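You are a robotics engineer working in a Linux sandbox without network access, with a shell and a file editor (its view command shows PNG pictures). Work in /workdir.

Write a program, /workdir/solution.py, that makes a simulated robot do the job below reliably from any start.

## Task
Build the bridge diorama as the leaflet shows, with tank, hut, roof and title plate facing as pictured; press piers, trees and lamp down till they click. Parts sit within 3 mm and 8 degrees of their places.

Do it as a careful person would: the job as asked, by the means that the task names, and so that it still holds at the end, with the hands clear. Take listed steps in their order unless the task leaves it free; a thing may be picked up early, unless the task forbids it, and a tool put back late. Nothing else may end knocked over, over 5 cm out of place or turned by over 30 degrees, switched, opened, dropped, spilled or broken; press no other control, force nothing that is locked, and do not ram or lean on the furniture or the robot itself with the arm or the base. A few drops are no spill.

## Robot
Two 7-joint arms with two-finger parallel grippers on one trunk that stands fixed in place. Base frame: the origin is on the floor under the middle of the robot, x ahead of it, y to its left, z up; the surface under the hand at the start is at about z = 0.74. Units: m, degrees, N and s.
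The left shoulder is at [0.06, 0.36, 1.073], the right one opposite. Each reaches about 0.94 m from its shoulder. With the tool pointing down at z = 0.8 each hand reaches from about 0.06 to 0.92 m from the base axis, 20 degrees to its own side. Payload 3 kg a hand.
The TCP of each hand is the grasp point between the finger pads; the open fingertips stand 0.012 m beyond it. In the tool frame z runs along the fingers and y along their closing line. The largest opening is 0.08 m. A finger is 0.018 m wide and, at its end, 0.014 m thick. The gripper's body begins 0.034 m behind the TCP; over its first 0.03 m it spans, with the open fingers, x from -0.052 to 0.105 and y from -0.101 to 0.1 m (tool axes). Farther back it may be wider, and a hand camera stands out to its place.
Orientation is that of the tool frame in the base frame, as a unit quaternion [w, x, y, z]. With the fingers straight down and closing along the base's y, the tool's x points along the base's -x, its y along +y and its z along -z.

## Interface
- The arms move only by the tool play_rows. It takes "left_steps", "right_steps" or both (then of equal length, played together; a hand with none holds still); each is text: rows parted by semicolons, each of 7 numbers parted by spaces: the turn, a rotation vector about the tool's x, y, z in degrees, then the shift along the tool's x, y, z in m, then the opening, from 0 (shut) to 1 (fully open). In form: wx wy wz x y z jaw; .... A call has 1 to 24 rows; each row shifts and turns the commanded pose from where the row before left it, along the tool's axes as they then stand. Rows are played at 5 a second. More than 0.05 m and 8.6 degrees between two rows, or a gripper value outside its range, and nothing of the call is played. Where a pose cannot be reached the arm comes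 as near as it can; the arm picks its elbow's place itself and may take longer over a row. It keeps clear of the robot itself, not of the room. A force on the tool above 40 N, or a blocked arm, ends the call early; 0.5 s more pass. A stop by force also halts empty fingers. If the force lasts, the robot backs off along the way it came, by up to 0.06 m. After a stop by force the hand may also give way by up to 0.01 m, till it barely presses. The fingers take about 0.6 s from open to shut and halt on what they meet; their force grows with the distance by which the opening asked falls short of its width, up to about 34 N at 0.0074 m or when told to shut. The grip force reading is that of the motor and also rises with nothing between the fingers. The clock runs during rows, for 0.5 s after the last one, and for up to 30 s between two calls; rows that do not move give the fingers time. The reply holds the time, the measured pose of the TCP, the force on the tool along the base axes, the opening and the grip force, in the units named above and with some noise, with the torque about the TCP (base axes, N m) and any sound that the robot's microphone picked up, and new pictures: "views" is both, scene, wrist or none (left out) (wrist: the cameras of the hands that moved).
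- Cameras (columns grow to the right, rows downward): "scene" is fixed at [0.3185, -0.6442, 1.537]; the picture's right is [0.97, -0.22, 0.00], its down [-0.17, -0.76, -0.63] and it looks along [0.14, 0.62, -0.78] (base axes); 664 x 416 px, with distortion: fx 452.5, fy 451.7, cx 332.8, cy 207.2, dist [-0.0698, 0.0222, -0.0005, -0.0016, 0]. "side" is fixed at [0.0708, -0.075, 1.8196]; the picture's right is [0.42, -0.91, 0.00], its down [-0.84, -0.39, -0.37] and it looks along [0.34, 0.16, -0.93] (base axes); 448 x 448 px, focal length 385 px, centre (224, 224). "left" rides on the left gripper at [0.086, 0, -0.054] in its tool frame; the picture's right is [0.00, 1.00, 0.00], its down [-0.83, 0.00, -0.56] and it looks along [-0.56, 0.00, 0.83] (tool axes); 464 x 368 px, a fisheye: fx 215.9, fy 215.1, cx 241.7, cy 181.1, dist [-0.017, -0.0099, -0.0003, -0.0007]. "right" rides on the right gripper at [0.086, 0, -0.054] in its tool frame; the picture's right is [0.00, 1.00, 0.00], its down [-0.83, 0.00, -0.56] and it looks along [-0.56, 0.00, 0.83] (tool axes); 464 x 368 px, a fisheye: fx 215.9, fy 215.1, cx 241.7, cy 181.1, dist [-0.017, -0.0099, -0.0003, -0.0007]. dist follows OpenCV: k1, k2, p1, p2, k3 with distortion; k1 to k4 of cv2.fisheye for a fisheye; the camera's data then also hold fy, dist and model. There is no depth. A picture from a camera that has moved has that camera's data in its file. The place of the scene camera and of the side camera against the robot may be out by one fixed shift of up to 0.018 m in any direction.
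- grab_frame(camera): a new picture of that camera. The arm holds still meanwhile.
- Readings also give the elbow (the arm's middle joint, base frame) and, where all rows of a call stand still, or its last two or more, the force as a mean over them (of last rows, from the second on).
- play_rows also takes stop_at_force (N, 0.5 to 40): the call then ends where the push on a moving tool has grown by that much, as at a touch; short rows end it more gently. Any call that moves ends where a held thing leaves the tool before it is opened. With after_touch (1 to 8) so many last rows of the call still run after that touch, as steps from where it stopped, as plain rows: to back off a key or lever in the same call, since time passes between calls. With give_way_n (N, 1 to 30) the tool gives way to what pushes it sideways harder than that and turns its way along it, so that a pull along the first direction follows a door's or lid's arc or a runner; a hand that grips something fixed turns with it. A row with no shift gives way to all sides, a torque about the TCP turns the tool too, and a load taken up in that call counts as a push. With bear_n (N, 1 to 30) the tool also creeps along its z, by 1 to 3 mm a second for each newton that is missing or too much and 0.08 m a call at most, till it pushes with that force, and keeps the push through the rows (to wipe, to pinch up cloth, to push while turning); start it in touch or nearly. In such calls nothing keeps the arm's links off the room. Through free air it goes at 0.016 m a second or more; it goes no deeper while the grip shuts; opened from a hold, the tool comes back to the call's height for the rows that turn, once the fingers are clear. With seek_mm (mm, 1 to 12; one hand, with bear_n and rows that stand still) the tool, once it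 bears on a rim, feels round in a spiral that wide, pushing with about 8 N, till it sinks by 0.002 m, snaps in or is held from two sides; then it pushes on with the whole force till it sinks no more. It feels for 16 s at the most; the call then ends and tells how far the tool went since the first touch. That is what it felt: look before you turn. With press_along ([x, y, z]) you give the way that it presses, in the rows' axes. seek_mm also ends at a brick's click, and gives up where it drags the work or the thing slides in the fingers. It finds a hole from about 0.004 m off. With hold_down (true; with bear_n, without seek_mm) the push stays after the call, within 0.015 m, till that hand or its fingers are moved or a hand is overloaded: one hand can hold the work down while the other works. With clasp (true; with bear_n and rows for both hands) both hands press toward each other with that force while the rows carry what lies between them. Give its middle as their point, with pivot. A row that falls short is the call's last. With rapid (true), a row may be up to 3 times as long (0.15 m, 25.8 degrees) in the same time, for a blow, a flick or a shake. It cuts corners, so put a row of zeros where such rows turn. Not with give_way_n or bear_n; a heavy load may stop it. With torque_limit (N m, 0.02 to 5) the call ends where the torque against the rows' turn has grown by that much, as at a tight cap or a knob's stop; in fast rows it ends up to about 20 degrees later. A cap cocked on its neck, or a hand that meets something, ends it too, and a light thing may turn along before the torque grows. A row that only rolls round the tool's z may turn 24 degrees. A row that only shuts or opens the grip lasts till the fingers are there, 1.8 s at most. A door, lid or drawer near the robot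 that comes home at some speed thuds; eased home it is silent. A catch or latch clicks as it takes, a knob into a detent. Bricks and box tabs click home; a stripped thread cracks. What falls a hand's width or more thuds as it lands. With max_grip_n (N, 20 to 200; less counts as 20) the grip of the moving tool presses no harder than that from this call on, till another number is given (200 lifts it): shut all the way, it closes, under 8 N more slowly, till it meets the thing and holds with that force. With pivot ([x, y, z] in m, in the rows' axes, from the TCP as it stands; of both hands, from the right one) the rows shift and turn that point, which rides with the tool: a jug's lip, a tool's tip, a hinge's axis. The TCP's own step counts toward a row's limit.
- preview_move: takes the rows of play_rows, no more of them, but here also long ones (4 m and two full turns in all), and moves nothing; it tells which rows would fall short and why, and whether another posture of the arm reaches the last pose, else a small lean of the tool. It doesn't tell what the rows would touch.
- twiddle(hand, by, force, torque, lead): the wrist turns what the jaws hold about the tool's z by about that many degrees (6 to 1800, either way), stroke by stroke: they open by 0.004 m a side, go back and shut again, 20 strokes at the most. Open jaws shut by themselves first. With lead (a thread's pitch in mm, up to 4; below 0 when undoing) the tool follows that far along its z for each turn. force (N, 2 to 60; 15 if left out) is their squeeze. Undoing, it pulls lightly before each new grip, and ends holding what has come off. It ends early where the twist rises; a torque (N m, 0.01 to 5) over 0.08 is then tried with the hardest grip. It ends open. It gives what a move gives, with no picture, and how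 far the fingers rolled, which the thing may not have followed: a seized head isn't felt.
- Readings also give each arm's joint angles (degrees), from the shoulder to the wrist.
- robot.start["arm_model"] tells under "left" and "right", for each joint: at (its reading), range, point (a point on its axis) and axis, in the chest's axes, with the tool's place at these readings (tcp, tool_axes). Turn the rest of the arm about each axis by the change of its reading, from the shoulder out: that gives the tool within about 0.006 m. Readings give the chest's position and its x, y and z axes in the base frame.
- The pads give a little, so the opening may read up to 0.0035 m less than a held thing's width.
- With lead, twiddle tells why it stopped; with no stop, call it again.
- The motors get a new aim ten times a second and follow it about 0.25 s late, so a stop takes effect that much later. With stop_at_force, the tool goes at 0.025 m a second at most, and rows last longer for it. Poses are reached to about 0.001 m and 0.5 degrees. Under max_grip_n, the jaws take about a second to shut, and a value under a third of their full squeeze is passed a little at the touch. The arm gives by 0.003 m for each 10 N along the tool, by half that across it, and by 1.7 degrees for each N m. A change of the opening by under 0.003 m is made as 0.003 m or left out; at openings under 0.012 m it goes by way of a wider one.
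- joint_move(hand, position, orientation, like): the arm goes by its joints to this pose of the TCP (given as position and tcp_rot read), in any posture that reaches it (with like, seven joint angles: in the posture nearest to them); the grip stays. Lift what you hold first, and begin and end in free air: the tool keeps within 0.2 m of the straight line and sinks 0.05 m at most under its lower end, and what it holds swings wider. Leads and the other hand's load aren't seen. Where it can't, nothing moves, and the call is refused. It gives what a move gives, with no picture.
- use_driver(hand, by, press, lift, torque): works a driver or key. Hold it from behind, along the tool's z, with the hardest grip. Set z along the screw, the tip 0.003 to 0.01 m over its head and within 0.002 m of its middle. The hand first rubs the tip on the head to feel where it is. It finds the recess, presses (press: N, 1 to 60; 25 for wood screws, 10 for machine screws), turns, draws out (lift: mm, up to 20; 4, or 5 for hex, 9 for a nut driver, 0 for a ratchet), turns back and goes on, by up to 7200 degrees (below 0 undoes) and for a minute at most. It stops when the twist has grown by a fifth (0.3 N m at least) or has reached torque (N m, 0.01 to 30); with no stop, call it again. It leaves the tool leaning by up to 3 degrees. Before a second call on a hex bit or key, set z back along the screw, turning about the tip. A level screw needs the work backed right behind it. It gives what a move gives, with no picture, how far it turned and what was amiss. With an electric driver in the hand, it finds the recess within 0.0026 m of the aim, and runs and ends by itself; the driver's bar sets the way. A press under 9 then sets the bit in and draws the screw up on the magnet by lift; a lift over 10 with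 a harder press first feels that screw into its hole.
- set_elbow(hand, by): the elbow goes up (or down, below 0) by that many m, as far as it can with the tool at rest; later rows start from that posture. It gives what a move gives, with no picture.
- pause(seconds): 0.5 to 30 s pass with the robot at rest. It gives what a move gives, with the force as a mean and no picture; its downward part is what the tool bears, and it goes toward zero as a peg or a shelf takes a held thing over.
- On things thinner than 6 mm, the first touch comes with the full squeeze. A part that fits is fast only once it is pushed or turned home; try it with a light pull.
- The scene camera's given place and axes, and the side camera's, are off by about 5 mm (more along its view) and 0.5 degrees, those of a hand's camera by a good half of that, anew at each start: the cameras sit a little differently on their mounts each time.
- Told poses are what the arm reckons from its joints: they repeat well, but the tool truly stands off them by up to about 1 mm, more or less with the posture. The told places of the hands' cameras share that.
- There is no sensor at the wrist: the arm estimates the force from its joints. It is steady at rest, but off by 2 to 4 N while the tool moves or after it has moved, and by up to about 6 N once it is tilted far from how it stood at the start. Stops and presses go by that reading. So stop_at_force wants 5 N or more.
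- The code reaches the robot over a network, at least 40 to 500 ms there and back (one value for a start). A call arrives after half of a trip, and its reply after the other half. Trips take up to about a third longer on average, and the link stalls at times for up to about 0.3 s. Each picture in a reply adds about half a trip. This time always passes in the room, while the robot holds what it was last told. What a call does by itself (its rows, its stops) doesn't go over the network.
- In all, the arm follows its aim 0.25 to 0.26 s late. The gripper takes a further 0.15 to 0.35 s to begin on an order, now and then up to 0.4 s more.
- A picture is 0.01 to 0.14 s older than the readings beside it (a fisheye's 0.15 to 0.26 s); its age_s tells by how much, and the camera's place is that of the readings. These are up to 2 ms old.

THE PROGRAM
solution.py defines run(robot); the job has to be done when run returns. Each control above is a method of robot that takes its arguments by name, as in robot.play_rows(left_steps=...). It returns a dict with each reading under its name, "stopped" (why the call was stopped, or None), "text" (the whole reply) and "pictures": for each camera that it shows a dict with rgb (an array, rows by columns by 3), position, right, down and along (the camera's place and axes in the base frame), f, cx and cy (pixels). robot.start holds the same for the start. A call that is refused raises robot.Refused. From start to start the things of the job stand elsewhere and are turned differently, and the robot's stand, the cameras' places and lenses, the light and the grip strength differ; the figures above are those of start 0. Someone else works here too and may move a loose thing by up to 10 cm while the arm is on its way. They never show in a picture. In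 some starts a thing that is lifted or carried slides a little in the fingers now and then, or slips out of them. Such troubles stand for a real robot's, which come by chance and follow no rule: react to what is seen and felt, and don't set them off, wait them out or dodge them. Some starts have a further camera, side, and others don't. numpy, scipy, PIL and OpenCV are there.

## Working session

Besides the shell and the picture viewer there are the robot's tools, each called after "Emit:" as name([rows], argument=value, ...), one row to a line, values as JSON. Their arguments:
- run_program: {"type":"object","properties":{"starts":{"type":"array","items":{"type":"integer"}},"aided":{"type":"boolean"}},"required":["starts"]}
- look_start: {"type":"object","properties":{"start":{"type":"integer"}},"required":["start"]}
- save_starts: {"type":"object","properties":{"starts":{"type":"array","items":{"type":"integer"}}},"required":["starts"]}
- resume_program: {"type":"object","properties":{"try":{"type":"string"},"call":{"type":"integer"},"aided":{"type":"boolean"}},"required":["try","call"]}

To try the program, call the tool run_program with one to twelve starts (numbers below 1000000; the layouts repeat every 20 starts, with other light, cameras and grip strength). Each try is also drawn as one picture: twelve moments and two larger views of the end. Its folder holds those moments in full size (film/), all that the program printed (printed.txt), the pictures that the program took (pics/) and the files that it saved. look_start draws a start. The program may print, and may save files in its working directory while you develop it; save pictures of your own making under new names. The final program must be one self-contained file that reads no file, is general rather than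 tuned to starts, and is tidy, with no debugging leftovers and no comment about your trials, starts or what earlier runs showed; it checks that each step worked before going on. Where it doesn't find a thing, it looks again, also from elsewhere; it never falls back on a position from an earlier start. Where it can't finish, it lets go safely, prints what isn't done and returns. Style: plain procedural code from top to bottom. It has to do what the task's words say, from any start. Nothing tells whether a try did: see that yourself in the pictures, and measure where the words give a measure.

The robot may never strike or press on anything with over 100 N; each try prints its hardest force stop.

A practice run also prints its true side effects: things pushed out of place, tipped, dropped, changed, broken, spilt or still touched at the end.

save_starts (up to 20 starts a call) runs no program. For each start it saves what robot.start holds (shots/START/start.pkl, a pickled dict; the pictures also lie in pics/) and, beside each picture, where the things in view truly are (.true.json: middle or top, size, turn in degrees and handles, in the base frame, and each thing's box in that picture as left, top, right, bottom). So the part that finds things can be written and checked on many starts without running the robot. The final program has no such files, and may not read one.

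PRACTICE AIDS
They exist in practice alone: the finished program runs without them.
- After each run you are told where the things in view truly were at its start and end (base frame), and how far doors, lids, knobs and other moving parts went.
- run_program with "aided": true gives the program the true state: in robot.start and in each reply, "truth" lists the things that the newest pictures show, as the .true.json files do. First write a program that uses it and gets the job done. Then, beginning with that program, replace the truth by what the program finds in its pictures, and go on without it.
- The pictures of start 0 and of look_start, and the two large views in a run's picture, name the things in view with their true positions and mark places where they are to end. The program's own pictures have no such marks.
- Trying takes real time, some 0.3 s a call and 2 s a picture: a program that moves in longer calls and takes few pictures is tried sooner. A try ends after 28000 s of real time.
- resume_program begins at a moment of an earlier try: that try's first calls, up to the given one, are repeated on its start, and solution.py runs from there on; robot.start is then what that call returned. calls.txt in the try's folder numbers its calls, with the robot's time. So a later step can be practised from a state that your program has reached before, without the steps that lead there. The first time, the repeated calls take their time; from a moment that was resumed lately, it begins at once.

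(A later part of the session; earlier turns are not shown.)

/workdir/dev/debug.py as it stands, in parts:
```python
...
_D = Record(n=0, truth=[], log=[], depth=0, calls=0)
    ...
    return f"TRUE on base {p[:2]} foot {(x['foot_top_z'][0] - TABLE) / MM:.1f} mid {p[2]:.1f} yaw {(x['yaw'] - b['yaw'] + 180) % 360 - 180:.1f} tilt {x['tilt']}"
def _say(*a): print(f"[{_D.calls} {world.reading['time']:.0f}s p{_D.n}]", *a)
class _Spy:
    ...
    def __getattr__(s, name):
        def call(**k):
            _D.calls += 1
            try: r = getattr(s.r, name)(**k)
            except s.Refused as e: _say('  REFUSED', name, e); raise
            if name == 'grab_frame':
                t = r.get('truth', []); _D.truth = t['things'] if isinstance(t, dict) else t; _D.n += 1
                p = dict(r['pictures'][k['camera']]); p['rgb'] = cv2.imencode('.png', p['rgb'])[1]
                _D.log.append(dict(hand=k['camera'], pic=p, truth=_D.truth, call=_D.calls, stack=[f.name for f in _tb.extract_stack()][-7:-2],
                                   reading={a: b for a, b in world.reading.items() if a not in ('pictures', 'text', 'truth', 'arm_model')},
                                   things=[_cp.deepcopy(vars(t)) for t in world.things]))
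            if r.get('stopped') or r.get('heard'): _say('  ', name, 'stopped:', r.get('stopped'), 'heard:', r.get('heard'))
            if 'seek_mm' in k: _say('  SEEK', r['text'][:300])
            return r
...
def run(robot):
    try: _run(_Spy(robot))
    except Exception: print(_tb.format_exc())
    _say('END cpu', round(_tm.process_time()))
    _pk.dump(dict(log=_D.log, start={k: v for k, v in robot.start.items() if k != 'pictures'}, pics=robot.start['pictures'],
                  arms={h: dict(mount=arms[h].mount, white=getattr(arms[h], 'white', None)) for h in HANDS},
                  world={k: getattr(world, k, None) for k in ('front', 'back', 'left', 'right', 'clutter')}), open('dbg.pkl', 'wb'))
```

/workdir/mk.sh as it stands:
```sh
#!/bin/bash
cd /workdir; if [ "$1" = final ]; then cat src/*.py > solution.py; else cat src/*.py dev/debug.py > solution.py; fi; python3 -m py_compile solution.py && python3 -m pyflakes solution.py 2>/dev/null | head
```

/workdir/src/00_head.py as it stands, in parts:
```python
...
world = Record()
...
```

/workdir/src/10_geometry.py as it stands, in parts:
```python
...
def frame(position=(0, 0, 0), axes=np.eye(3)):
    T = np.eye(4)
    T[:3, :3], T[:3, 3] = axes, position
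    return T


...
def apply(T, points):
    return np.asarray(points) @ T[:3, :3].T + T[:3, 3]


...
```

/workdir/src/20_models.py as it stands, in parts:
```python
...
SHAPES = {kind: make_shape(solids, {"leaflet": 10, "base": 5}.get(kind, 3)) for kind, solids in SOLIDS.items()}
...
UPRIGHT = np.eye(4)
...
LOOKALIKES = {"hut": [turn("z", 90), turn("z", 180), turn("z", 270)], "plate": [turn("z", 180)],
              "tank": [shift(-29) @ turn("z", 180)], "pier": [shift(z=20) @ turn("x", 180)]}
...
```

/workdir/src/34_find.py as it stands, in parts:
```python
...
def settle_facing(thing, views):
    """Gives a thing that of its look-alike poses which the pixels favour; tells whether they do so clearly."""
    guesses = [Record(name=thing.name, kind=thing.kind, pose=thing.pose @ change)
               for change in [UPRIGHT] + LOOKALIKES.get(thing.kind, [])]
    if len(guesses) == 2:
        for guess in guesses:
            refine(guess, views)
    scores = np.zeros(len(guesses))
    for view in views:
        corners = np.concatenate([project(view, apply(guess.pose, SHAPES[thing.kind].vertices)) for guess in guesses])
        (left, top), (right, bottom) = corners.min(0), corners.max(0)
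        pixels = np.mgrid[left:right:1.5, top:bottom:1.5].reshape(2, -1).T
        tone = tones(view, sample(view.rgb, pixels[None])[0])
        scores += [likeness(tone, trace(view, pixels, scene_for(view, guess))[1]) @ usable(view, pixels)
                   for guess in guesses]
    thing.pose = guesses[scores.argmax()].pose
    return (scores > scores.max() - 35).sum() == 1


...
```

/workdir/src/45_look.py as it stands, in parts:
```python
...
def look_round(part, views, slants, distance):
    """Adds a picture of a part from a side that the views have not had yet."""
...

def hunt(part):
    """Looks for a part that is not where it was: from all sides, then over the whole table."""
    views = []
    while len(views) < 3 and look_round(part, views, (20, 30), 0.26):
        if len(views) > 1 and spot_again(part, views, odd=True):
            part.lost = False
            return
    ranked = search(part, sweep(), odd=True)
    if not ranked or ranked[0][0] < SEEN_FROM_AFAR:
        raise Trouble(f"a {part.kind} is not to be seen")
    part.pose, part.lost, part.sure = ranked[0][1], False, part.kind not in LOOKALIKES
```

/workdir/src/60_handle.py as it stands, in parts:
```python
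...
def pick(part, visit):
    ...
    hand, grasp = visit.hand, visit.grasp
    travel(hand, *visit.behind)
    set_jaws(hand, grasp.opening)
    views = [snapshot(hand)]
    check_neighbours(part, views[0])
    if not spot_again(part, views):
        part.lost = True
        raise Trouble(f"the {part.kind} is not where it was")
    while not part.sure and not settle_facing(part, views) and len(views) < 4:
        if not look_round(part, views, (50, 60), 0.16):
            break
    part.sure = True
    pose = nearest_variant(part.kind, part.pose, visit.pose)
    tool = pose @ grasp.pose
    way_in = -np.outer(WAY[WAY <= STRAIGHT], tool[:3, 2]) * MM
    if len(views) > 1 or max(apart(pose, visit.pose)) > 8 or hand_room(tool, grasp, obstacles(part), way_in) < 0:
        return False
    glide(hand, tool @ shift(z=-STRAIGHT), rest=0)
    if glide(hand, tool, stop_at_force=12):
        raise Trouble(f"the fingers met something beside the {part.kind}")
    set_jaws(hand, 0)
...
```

```bash
cd /workdir && cut -c1-190 runs/014_start1/printed.txt | grep -v "stopped in row" | awk '!s[$0]++' | head -150
```

```text
[53 81s p16] survey cpu 43 ['base', 'leaflet', 'deck', 'tank', 'roof', 'truss', 'truss', 'plate', 'tree', 'tree', 'hut', 'pier', 'pier', 'lamp'] {'left': array([ 0.4, -0.3,  4.4]), 'right': 
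[53 81s p16] PLAN pier cpu 2.8: l 0.0 w26 tilt0 at [505.8 240.1] > l 0.1 w26 tilt0 at [634.  488.7] relay
[57 117s p17]   spot pier True cpu 0.6 est-true [ 1.4  1.1 -0. ]  tilt 90.0/90
[57 117s p17]   facing True est-true [ 1.4  1.1 -0. ]  tilt 90.0/90
[61 124s p17]   pick True gap 26.1
[64 128s p18]   load gap 26.1 at [-10.3 -35.4  13.3] est-true [-0.1 -0.8 -0.6]  tilt 89.6/90
[69 136s p18] PLAN pier cpu 1.9: l 0.3 w15 tilt30 at [634.  488.7] > l 0.4 w15 tilt60 at [482. 265.] relay
[73 144s p19]   spot pier True cpu 1.1 est-true [-0.7  0.7 -0. ]  tilt 90.0/90
[77 151s p19]   pick True gap 14.8
[81 159s p20]   load gap 14.8 at [ -6.2 -36.1  34.7] est-true [ 0.3  1.5 -1.4] yaw -0.5 tilt 0.6/1
[86 166s p20] PLAN pier cpu 0.7: l 0.0 w20 tilt0 at [482. 265.] > l 1.0 w20 tilt0 at [538.   77.8] final
[91 173s p21]   spot pier True cpu 1.1 est-true [-0.3  0.3 -0. ] yaw -0.4 tilt 0.0/0
[95 181s p21]   pick True gap 19.4
[98 183s p22]   load gap 19.4 at [-0.   1.5 21.4] est-true [ 1.  -1.5 -0.9] yaw -0.5 tilt 1.2/0
[98 183s p22]     base est-true [-0.3 -0.5  0.8] yaw -0.3 tilt 0.5/0 z 0.3
[101 188s p23]   load gap 19.4 at [-0.   1.5 21.5] est-true [ 0.4 -0.9 -1.5] yaw -0.6 tilt 1.0/1
[101 188s p23]     base est-true [-0.1 -0.6  0.5] yaw -0.3 tilt 0.5/0 z 0.0
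[103 192s p23]     height 1.4 F [-0.6  1.4  1.2]
[107 196s p23]    play_rows stopped: None heard: snap
[107 197s p23]     press True F 19.7 (unloaded 0.1)
[112 203s p24]     base est-true [-0.3 -0.4  0.7] yaw -0.3 tilt 0.5/0 z 0.2
[112 203s p24]   SITS pier True seat [-39.7  -1.4  12.1] agree 0.96 est-true [ 0.5 -1.8 -1.9] yaw -0.3 tilt 1.2/0 TRUE on base [-40.3   0.6] foot 14.0 mid 27.0 yaw 0.0 tilt 0
[112 203s p24] PLAN pier cpu 1.5: l 2.2 w15 tilt30 at [480.  402.2] > l 0.1 w15 tilt60 at [467. 430.] relay
[116 211s p25]   spot pier True cpu 1.0 est-true [-0.4  1.  -0. ]  tilt 90.0/90
[116 211s p25]   facing True est-true [-0.4  1.  -0. ]  tilt 90.0/90
[120 219s p25]   pick True gap 14.8
[123 226s p26]   load gap 14.8 at [ -6.6 -36.5  34.7] est-true [ 0.4  0.8 -1.4] yaw -0.6 tilt 0.1/1
[128 234s p26] PLAN pier cpu 0.5: l 0.0 w20 tilt0 at [467. 430.] > l 1.0 w20 tilt0 at [617.4  88. ] final
[132 239s p27]   spot pier True cpu 1.0 est-true [-0.1  0.5 -0. ] yaw -0.3 tilt 0.0/0
[136 247s p27]   pick True gap 19.4
[139 252s p28]   load gap 19.4 at [ 0.  -1.4 22.9] est-true [ 0.5 -1.5 -2.1] yaw -0.6 tilt 1.7/1
[139 252s p28]     base est-true [-0.2 -0.   0.7] yaw -0.3 tilt 0.4/0 z 0.2
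[142 256s p29]   load gap 19.4 at [ 0.  -1.3 23.2] est-true [ 0.6 -1.  -2.3] yaw -0.3 tilt 1.1/1
[142 256s p29]     base est-true [ 0.2 -0.2  1. ] yaw -0.3 tilt 0.5/0 z 0.5
[144 260s p29]     height -1.3 F [-2.6  3.3  4.7]
[148 264s p29]    play_rows stopped: None heard: snap
[148 266s p29]     press True F 22.6 (unloaded 0.9)
[153 271s p30]     base est-true [-0.   0.1  0.9] yaw -0.3 tilt 0.3/0 z 0.4
[153 271s p30]   SITS pier True seat [39.6  0.4 13.8] agree 0.96 est-true [ 0.3 -0.3  0.1] yaw -0.4 tilt 1.1/0 TRUE on base [39.5  0.5] foot 14.0 mid 27.0 yaw -180.0 tilt 0
[153 271s p30] PLAN deck cpu 0.9: l 0.0 w56 tilt0 at [597.8 308.3] > l 0.1 w56 tilt0 at [578.   83.1] final
[157 277s p31]   spot deck True cpu 0.7 est-true [ 0.2 -0.6  0.3] yaw -0.6 tilt 0.0/0
[161 285s p31]   pick True gap 55.1
[164 289s p32]   load gap 55.1 at [-0.4 -0.5 13.8] est-true [1.9 1.8 0.3] yaw -0.8 tilt 0.3/1
[164 289s p32]     base est-true [0.9 1.4 0.7] yaw -0.4 tilt 0.0/0 z 0.2
[167 294s p33]   load gap 55.1 at [-0.3 -0.8 13.7] est-true [2.2 1.  0.6] yaw -0.3 tilt 1.0/1
[167 294s p33]     base est-true [1.4 1.1 1.3] yaw -0.4 tilt 0.2/0 z 0.8
[169 298s p33]     height 0.9 F [-0.3  2.1  0.9]
[173 302s p34]     base est-true [0.8 1.2 0.6] yaw -0.4 tilt 0.2/0 z 0.1
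[173 302s p34]   SITS deck True seat [ 0.4 -0.3 35.4] agree 0.99 est-true [1.3 0.9 0.8] yaw -0.8 tilt 0.7/0 TRUE on base [0. 0.] foot 34.0 mid 40.0 yaw 0.0 tilt 0
[173 302s p34] PLAN tank cpu 0.4: r 0.7 w50 tilt15 at [ 853.3 -368.4] > r 1.9 w50 tilt15 at [585.8  85.1] final
[178 311s p35]   spot tank True cpu 0.6 est-true [-1.7  0.5 -0.9] yaw -1.0 tilt 0.0/0
[178 311s p35]   facing True est-true [-1.7  0.5 -0.9] yaw -1.0 tilt 0.0/0
[182 319s p35]   pick True gap 49.3
[186 326s p36]   load gap 49.3 at [-14.5   1.3  18.9] est-true [ 0.1 -1.6  0.3] yaw 0.6 tilt 1.9/0
[186 326s p36]     base est-true [-0.7 -2.4  1.4] yaw -0.4 tilt 0.1/0 z 0.9
[189 331s p37]   load gap 49.3 at [-14.1   1.6  18.9] est-true [ 0.1 -2.1  0.8] yaw 0.7 tilt 0.7/2
[189 331s p37]     base est-true [-0.8 -2.5  1.6] yaw -0.4 tilt 0.3/0 z 1.1
[191 335s p37]     height 2.2 F [-1.9 -1.2 -0.4]
[194 337s p38]   load gap 49.3 at [-13.7   1.6  19.3] est-true [-0.5 -2.2 -0. ] yaw 0.4 tilt 0.9/1
[194 337s p38]     base est-true [-0.8 -2.5  1.7] yaw -0.4 tilt 0.3/0 z 1.2
[196 342s p38]     height -0.2 F [-2.9 -1.   4.1]
[200 346s p39]     base est-true [-0.4 -2.1  1.2] yaw -0.4 tilt 0.2/0 z 0.7
[200 346s p39]   SITS tank True seat [ 7.7  0.3 41.4] agree 0.91 est-true [-0.6 -2.7  0.2] yaw -0.6 tilt 0.7/0 TRUE on base [8.2 0.9] foot 42.0 mid 58.0 yaw -1.0 tilt 0
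[200 346s p39] PLAN truss cpu 1.0: l 0.1 w5 tilt15 at [673.4 351.7] > l 0.9 w5 tilt15 at [572.9 116.6] final
[205 356s p40]   spot truss True cpu 0.3 est-true [ 0.1 -0.2 -0.1] yaw -0.2 tilt 0.0/0
[209 363s p40]   pick True gap 4.1
[212 367s p41]   load gap 4.1 at [-27.   -0.2  43. ] est-true [ 1.5  1.4 -0.5] yaw -0.2 tilt 1.0/1
[212 367s p41]     base est-true [0.4 1.1 0.4] yaw -0.4 tilt 0.1/0 z -0.1
[215 372s p42]   load gap 4.1 at [-27.   -0.2  43.4] est-true [ 1.6  1.1 -1.2] yaw -0.7 tilt 0.3/1
[215 372s p42]     base est-true [-0.1  0.9  0.9] yaw -0.4 tilt 0.1/0 z 0.4
[217 376s p42]     height -0.8 F [-1.4  1.4  4. ]
[221 380s p43]     base est-true [0.2 1.  0.5] yaw -0.4 tilt 0.1/0 z -0.0
[221 380s p43]   SITS truss True seat [-0.3 36.2 33. ] agree 0.98 est-true [ 1.2  0.8 -1.2] yaw -0.2 tilt 0.2/0 TRUE on base [-0.9 36.5] foot 34.0 mid 51.0 yaw 0.0 tilt 0
[221 380s p43] PLAN truss cpu 1.1: l 0.1 w5 tilt15 at [793.2 324.2] > l 0.9 w5 tilt15 at [583.   48.3] final
[225 387s p44]   spot truss True cpu 0.4 est-true [-0.2 -0.5 -0.1] yaw -0.2 tilt 0.0/0
[229 394s p44]   pick True gap 4.1
[233 398s p45]   load gap 4.1 at [28.5  0.1 42.1] est-true [-1.1  0.4 -1. ] yaw -0.9 tilt 0.4/1
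[233 398s p45]     base est-true [0.2 1.  0.7] yaw -0.4 tilt 0.1/0 z 0.2
[236 403s p46]   load gap 4.1 at [28.6 -0.1 42.2] est-true [-1.4  1.  -0.4] yaw -0.2 tilt 0.9/1
[236 403s p46]     base est-true [0.2 1.4 0.8] yaw -0.5 tilt 0.2/0 z 0.3
[238 406s p46]     height 7.5 F [-0.8  3.5  1.7]
[241 408s p47]   load gap 4.1 at [28.6 -0.  42. ] est-true [-1.6  0.   0. ] yaw -0.6 tilt 0.7/0
[241 408s p47]     base est-true [0.2 1.  1. ] yaw -0.4 tilt 0.2/0 z 0.5
[243 412s p47]     height 6.2 F [-0.3  0.5  0.7]
[244 412s p47]   SEEK time: 414.8
left_position: [0.6099, 0.0521, 0.8163]
left_tcp_rot: [0.002, 0.988, 0.077, -0.132]
left_contact_force: [-0.7, 0.6, 1.5]
left_mean force: [-2.07, 1.29, 5.93]
left_moment: [0.0, -0.03, 0.03]
left_finger_gap: 0.0041
left_grasp_force: 31.9
left_joint angles: [18.8, 40.8, 9.7, 96.5, 2.1, 56.
[244 415s p47]     height -0.2 F [-0.7  0.6  1.5]
[248 418s p48]     base est-true [0.1 1.  0.6] yaw -0.4 tilt 0.1/0 z 0.1
[248 418s p48]   SITS truss True seat [ -1.1 -36.   32.7] agree 0.97 est-true [-1.4  0.1 -1.3] yaw -0.2 tilt 0.4/0 TRUE on base [  0.1 -35.4] foot 34.0 mid 51.0 yaw -180.0 tilt 0
[248 418s p48] PLAN plate cpu 0.6: r 0.3 w76 tilt0 at [ 516.6 -353.8] > r 2.2 w76 tilt0 at [587.6  12.6] final
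[253 427s p49]   spot plate True cpu 0.2 est-true [-1.4 -1.7  0.4] yaw -0.2 tilt 0.0/0
[253 427s p49]   facing True est-true [-1.4 -1.7  0.4] yaw -0.2 tilt 0.0/0
[257 434s p49]   pick True gap 75.4
[260 438s p50]   load gap 75.4 at [ 0.1 -3.  18.8] est-true [-0.4  2.6 -1. ] yaw -0.2 tilt 2.6/0
[260 438s p50]     base est-true [-0.8  0.5  0.7] yaw -0.4 tilt 0.2/0 z 0.2
[263 443s p51]   load gap 75.4 at [ 0.2 -3.5 19.2] est-true [-0.6  3.1 -1.9] yaw -0.5 tilt 0.4/3
[263 443s p51]     base est-true [-1.5  0.7  1.4] yaw -0.4 tilt 0.1/0 z 0.9
[265 447s p51]     height 2.8 F [-2.   0.6  2.1]
[268 449s p52]   load gap 75.4 at [ 0.1 -3.6 19.2] est-true [-0.2  3.2 -2.2] yaw -0.4 tilt 0.4/3
[268 449s p52]     base est-true [-1.6  0.9  1.2] yaw -0.3 tilt 0.0/0 z 0.7
[270 453s p52]     height -0.2 F [-3.2  2.   5.4]
[274 458s p53]     base est-true [-1.2  0.6  0.7] yaw -0.4 tilt 0.1/0 z 0.2
[274 458s p53]   SITS plate True seat [ -0.1 -73.   12.9] agree 0.97 est-true [-0.7 -0.4 -0.6] yaw 0.3 tilt 2.6/0 TRUE on base [ -1.  -71.6] foot 14.0 mid 23.0 yaw 0.0 tilt 0
[274 458s p53] PLAN hut cpu 0.6: r 0.1 w36 tilt15 at [ 532.5 -438.1] > r 0.4 w36 tilt15 at [688.2 156. ] final
[278 464s p54]   spot hut True cpu 0.5 est-true [-2.4 -0.8  0. ] yaw 179.2 tilt 0.0/0
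[278 464s p54]   facing False est-true [-2.4 -0.8  0. ] yaw 179.2 tilt 0.0/0
[281 468s p55]   facing True est-true [-2.4 -0.8  0. ] yaw -0.8 tilt 0.0/0
[281 468s p55]   pick False gap 48.1
[281 468s p55] PLAN hut cpu 0.6: r 0.1 w36 tilt15 at [ 532.6 -438.8] > r 0.4 w36 tilt15 at [688.2 156. ] final
[285 474s p56]   spot hut True cpu 0.6 est-true [ 0.3 -0.1  0. ] yaw -0.7 tilt 0.0/0
[289 482s p56]   pick True gap 36.0
[292 488s p57]   load gap 36.0 at [-0.1  1.3 28.5] est-true [-1.  -2.4  0. ] yaw -0.1 tilt 0.5/1
[292 488s p57]     base est-true [-1.2 -1.2  0.7] yaw -0.3 tilt 0.0/0 z 0.2
[295 492s p58]   load gap 36.0 at [-0.   1.3 28.6] est-true [-1.1 -1.9 -0.2] yaw -0.2 tilt 0.3/0
[295 492s p58]     base est-true [-1.6 -1.4  0.6] yaw -0.3 tilt 0.0/0 z 0.1
[297 497s p58]     height -0.3 F [-3.6 -1.7  6.1]
[301 501s p59]     base est-true [-1.  -1.4  0.2] yaw -0.4 tilt 0.1/0 z -0.3
[301 501s p59]   SITS hut True seat [119.8  57.4  41.9] agree 0.70 est-true [-0.8 -2.8 -0.5] yaw -0.0 tilt 0.3/0 TRUE on base [120.2  57.8] foot 42.0 mid 59.0 yaw 0.0 tilt 0
[301 501s p59] PLAN roof cpu 0.7: l 0.3 w42 tilt0 at [ 487.5 -188.4] > l 1.1 w42 tilt0 at [688.5 153.9] final
[306 512s p60]   spot roof True cpu 0.6 est-true [ 1.1 -0.6  0.6] yaw 0.2 tilt 0.0/0
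[310 519s p60]   pick True gap 42.0
[313 522s p61]   load gap 42.0 at [ 0.1 -0.6 16.6] est-true [ 0.8 -1.2 -0.3] yaw -0.4 tilt 0.7/0
[313 522s p61]     base est-true [-0.2  0.5 -0. ] yaw -0.4 tilt 0.0/0 z -0.5
[316 527s p62]   load gap 42.0 at [ 0.2 -0.8 16.7] est-true [ 0.6 -0.7 -0.1] yaw 0.0 tilt 0.3/0
[316 527s p62]     base est-true [ 0.3 -0.4 -0.1] yaw -0.4 tilt 0.1/0 z -0.6
[318 531s p62]     height 1.3 F [0.  0.4 0.1]
[322 535s p63]     base est-true [-0.2  0.5 -0.6] yaw -0.4 tilt 0.1/0 z -1.1
[322 535s p63]   SITS roof True seat [120.1  57.4  69.8] agree 0.97 est-true [0.4 0.1 0.2] yaw -0.6 tilt 0.7/0 TRUE on base [120.1  56.8] foot 69.0 mid 80.0 yaw -180.0 tilt 0
[322 535s p63] PLAN lamp cpu 3.4: r 2.4 w4 tilt33 at [ 465.7 -340.3] > r 0.1 w4 tilt60 at [ 456.4 -230. ] relay
[327 548s p64]   spot lamp True cpu 0.3 est-true [-0.   2.3  0.6]  tilt 92.7/93
[331 554s p64]   pick True gap 2.9
[332 554s p64]   REFUSED joint_move it found no way there; nothing moved
[336 561s p65]   load gap 2.9 at [-8.3  1.2 41.4] est-true [ 0.3  0.8 -1.8]  tilt 0.8/0
[341 569s p65] PLAN lamp cpu 2.4: r 0.0 w4 tilt0 at [ 456.4 -230. ] > r 0.2 w4 tilt0 at [685.1  51.4] final
[346 577s p66]   spot lamp True cpu 0.8 est-true [-0.4  0.5  0.5]  tilt 0.0/0
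[350 585s p66]   pick True gap 3.8
[353 589s p67]   load gap 3.8 at [-0.1  1.3 43.7] est-true [-1.8 -1.3  0. ]  tilt 0.5/0
[353 589s p67]     base est-true [-1.2 -0.3  0.3] yaw -0.3 tilt 0.1/0 z -0.2
[356 594s p68]   load gap 3.8 at [-0.5  1.4 43.4] est-true [-1.4 -1.7  1. ]  tilt 0.3/0
[356 594s p68]     base est-true [-1.5 -0.1  0.7] yaw -0.3 tilt 0.2/0 z 0.2
[358 597s p68]     height 8.0 F [-1.3  0.2  0.7]
[361 599s p69]   load gap 3.8 at [-0.8  1.4 43.2] est-true [-1.  -1.5  1. ]  tilt 0.3/0
[361 599s p69]     base est-true [-1.6 -0.   0.3] yaw -0.2 tilt 0.3/0 z -0.2
```

View /workdir/runs/014_start1/film.png

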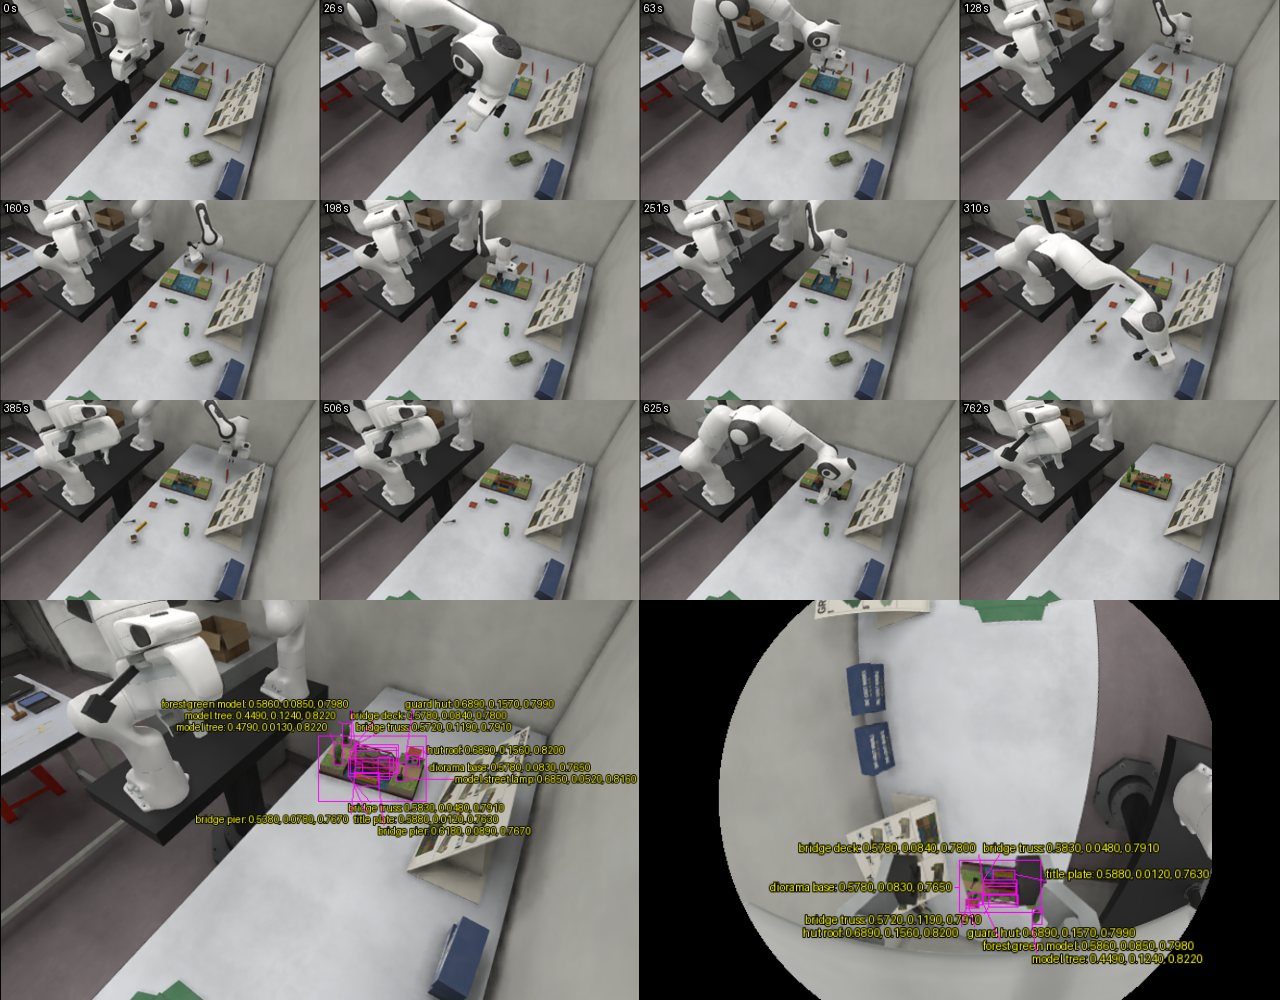

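```bash
cd /workdir && cut -c1-190 runs/014_start1/printed.txt | grep -v "stopped in row" | awk '!s[$0]++' | sed -n 151,175p; cat tmp/p21a.txt tmp/p21b.txt | cut -c1-420 | grep -c . ; grep -h "FAIL\|noroute" tmp/p21a.txt tmp/p21b.txt | cut -c1-500; head -c 600 runs/014_start1/printed.txt | tail -c 450 | head -1
python3 - <<'E'
p='/workdir/src/34_find.py'; s=open(p).read()
s=s.replace('''    guesses = [Record(name=thing.name, kind=thing.kind, pose=thing.pose @ change)
               for change in [UPRIGHT] + LOOKALIKES.get(thing.kind, [])]
''','''    poses = [thing.pose @ change for change in [UPRIGHT] + LOOKALIKES.get(thing.kind, [])]
    lowest = [apply(pose, SHAPES[thing.kind].vertices)[:, 2].min() for pose in poses]
    guesses = [Record(name=thing.name, kind=thing.kind, pose=frame((0, 0, lowest[0] - low)) @ pose)
               for pose, low in zip(poses, lowest)]
''')
open(p,'w').write(s)
p='/workdir/src/45_look.py'; s=open(p).read()
s=s.replace('''def hunt(part):''','''def make_sure(part, views):
    """Looks at a part from more sides until it is clear which way it faces."""
    while not part.sure and not settle_facing(part, views) and len(views) < 4:
        if not look_round(part, views, (50, 60), 0.16):
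            break
    part.sure = True


def hunt(part):''')
s=s.replace('''            part.lost = False
            return
''','''            part.lost = False
            return make_sure(part, views)
''')
open(p,'w').write(s)
p='/workdir/src/60_handle.py'; s=open(p).read()
s=s.replace('''    while not part.sure and not settle_facing(part, views) and len(views) < 4:
        if not look_round(part, views, (50, 60), 0.16):
            break
    part.sure = True
''','''    make_sure(part, views)
''')
open(p,'w').write(s)
p='/workdir/dev/debug.py'; s=open(p).read()
s=s.replace("_say('  SEEK', r['text'][:300])","_say('  SEEK', r['text'].split('chest axes')[-1][-260:].replace('\\n', ' '))")
s=s.replace("if r.get('stopped') or r.get('heard'): _say(","if (r.get('stopped') and 'as much as was asked' not in r['stopped']) or r.get('heard', 'snap') != 'snap': _say(")
s=s.replace("""    _say('END cpu', round(_tm.process_time()))
""","""    _say('END cpu', round(_tm.process_time()))
""")
s=s.replace("def _say(*a): print(f\"[{_D.calls} {world.reading['time']:.0f}s p{_D.n}]\", *a)","_F = open('log.txt', 'w')\n_print = print\ndef print(*a):\n    _print(*a, file=_F, flush=True); _print(*a) if not str(a[0]).startswith('[') else None\ndef _say(*a): print(f\"[{_D.calls} {world.reading['time']:.0f}s p{_D.n}]\", *a)")
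open(p,'w').write(s)
E
./mk.sh
```

```text
[363 603s p69]     height 3.1 F [-1.7  0.1  1.4]
[367 607s p69]    play_rows stopped: None heard: snap
[367 609s p69]     press True F 16.0 (unloaded 1.1)
[372 614s p70]     base est-true [-1.  -0.4  0.4] yaw -0.3 tilt 0.1/0 z -0.1
[372 614s p70]   SITS lamp True seat [102.  -46.1  41.6] agree 0.63 est-true [-1.  -1.2 -1.1]  tilt 0.5/0 TRUE on base [101.6 -45.6] foot 42.0 mid 76.0 yaw 150.0 tilt 0
[372 614s p70] PLAN tree cpu 5.1: r 0.4 w26 tilt28 at [ 531.8 -114.7] > r 0.1 w26 tilt60 at [ 449.2 -200. ] relay
[377 626s p71]   spot tree True cpu 0.5 est-true [-0.1 -1.7  1.1]  tilt 88.0/90
[381 634s p71]   pick True gap 25.8
[384 640s p72]   load gap 25.8 at [-4.   1.2 49.5] est-true [0.6 0.6 1.1]  tilt 0.9/2
[389 648s p72] PLAN tree cpu 2.2: r 0.0 w26 tilt0 at [ 449.2 -200. ] > r 0.1 w26 tilt0 at [477.4  12.7] final
[394 656s p73]   spot tree True cpu 0.7 est-true [-1.7 -1.   0.5]  tilt 0.0/0
[398 664s p73]   pick True gap 26.1
[401 667s p74]   load gap 26.1 at [ 1.8  1.2 54.2] est-true [-1.8 -1.3  0.4]  tilt 1.4/0
[401 667s p74]     base est-true [-0.4 -2.7  0.8] yaw -0.5 tilt 0.2/0 z 0.3
[404 671s p75]   load gap 26.1 at [ 2.2  1.  54.3] est-true [-1.6 -1.7 -0.7]  tilt 1.1/1
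[404 671s p75]     base est-true [-1.4 -2.6  1.2] yaw -0.4 tilt 0.3/0 z 0.7
[406 675s p75]     height 1.7 F [-2.9  0.7  2.1]
[410 679s p75]    play_rows stopped: None heard: snap
[410 681s p75]     press True F 21.6 (unloaded 0.5)
[415 686s p76]     base est-true [-0.8 -2.4  0.9] yaw -0.5 tilt 0.2/0 z 0.4
[415 686s p76]   SITS tree True seat [-106.7  -56.3   42.9] agree 0.75 est-true [-0.6 -2.1  0.4]  tilt 0.4/0 TRUE on base [-107.8  -55.5] foot 42.0 mid 82.0 yaw 30.0 tilt 0
[415 686s p76] PLAN tree cpu 4.0: r 0.3 w26 tilt28 at [ 722.1 -211.8] > r 0.1 w26 tilt60 at [ 449.2 -155. ] relay
[419 695s p77]   spot tree True cpu 0.4 est-true [-1.4 -1.2  1.1]  tilt 88.0/90
[423 703s p77]   pick True gap 25.8
[426 709s p78]   load gap 25.8 at [-5.   1.3 49. ] est-true [-0.3  0.4  1.3]  tilt 2.4/2
20
5 | pier l0.6>0.2t30 l0.2>0.3t60 l0.1>1.0t0 | pier l1.2>0.1t60 l0.1>1.0t0 | deck l0.0>0.1t0 | tank r0.0>1.0t0 | truss l0.1>0.9t15 | truss l0.1>0.9t15 | plate l0.2>1.3t0 | hut !!!FAIL | roof r0.1>0.1t0 r0.1>1.0t0 | lamp r1.1>0.1t33 r0.1>0.2t60 r0.1>0.1t0 | tree r0.8>0.2t60 l0.3>0.0t0 | tree r0.6>0.3t68 l0.3>0.0t0 47s
11 | pier !!!FAIL | pier l0.2>0.2t60 l0.3>1.1t0 | deck l0.5>0.1t0 | tank l0.4>0.8t0 | truss l0.2>1.8t15 | truss l0.1>1.1t15 | plate l0.6>1.2t0 | hut r0.4>0.5t0 | roof r0.1>1.4t0 | lamp l0.4>0.2t12 r0.1>0.2t47 l0.2>0.1t0 | tree r1.0>0.2t50 l0.2>0.1t0 | tree r0.4>0.2t50 l0.2>0.1t0 35s
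t': array([ 0.4, -0.3,  4.4]), 'right': array([4.3, 5.1, 0.1])}
```

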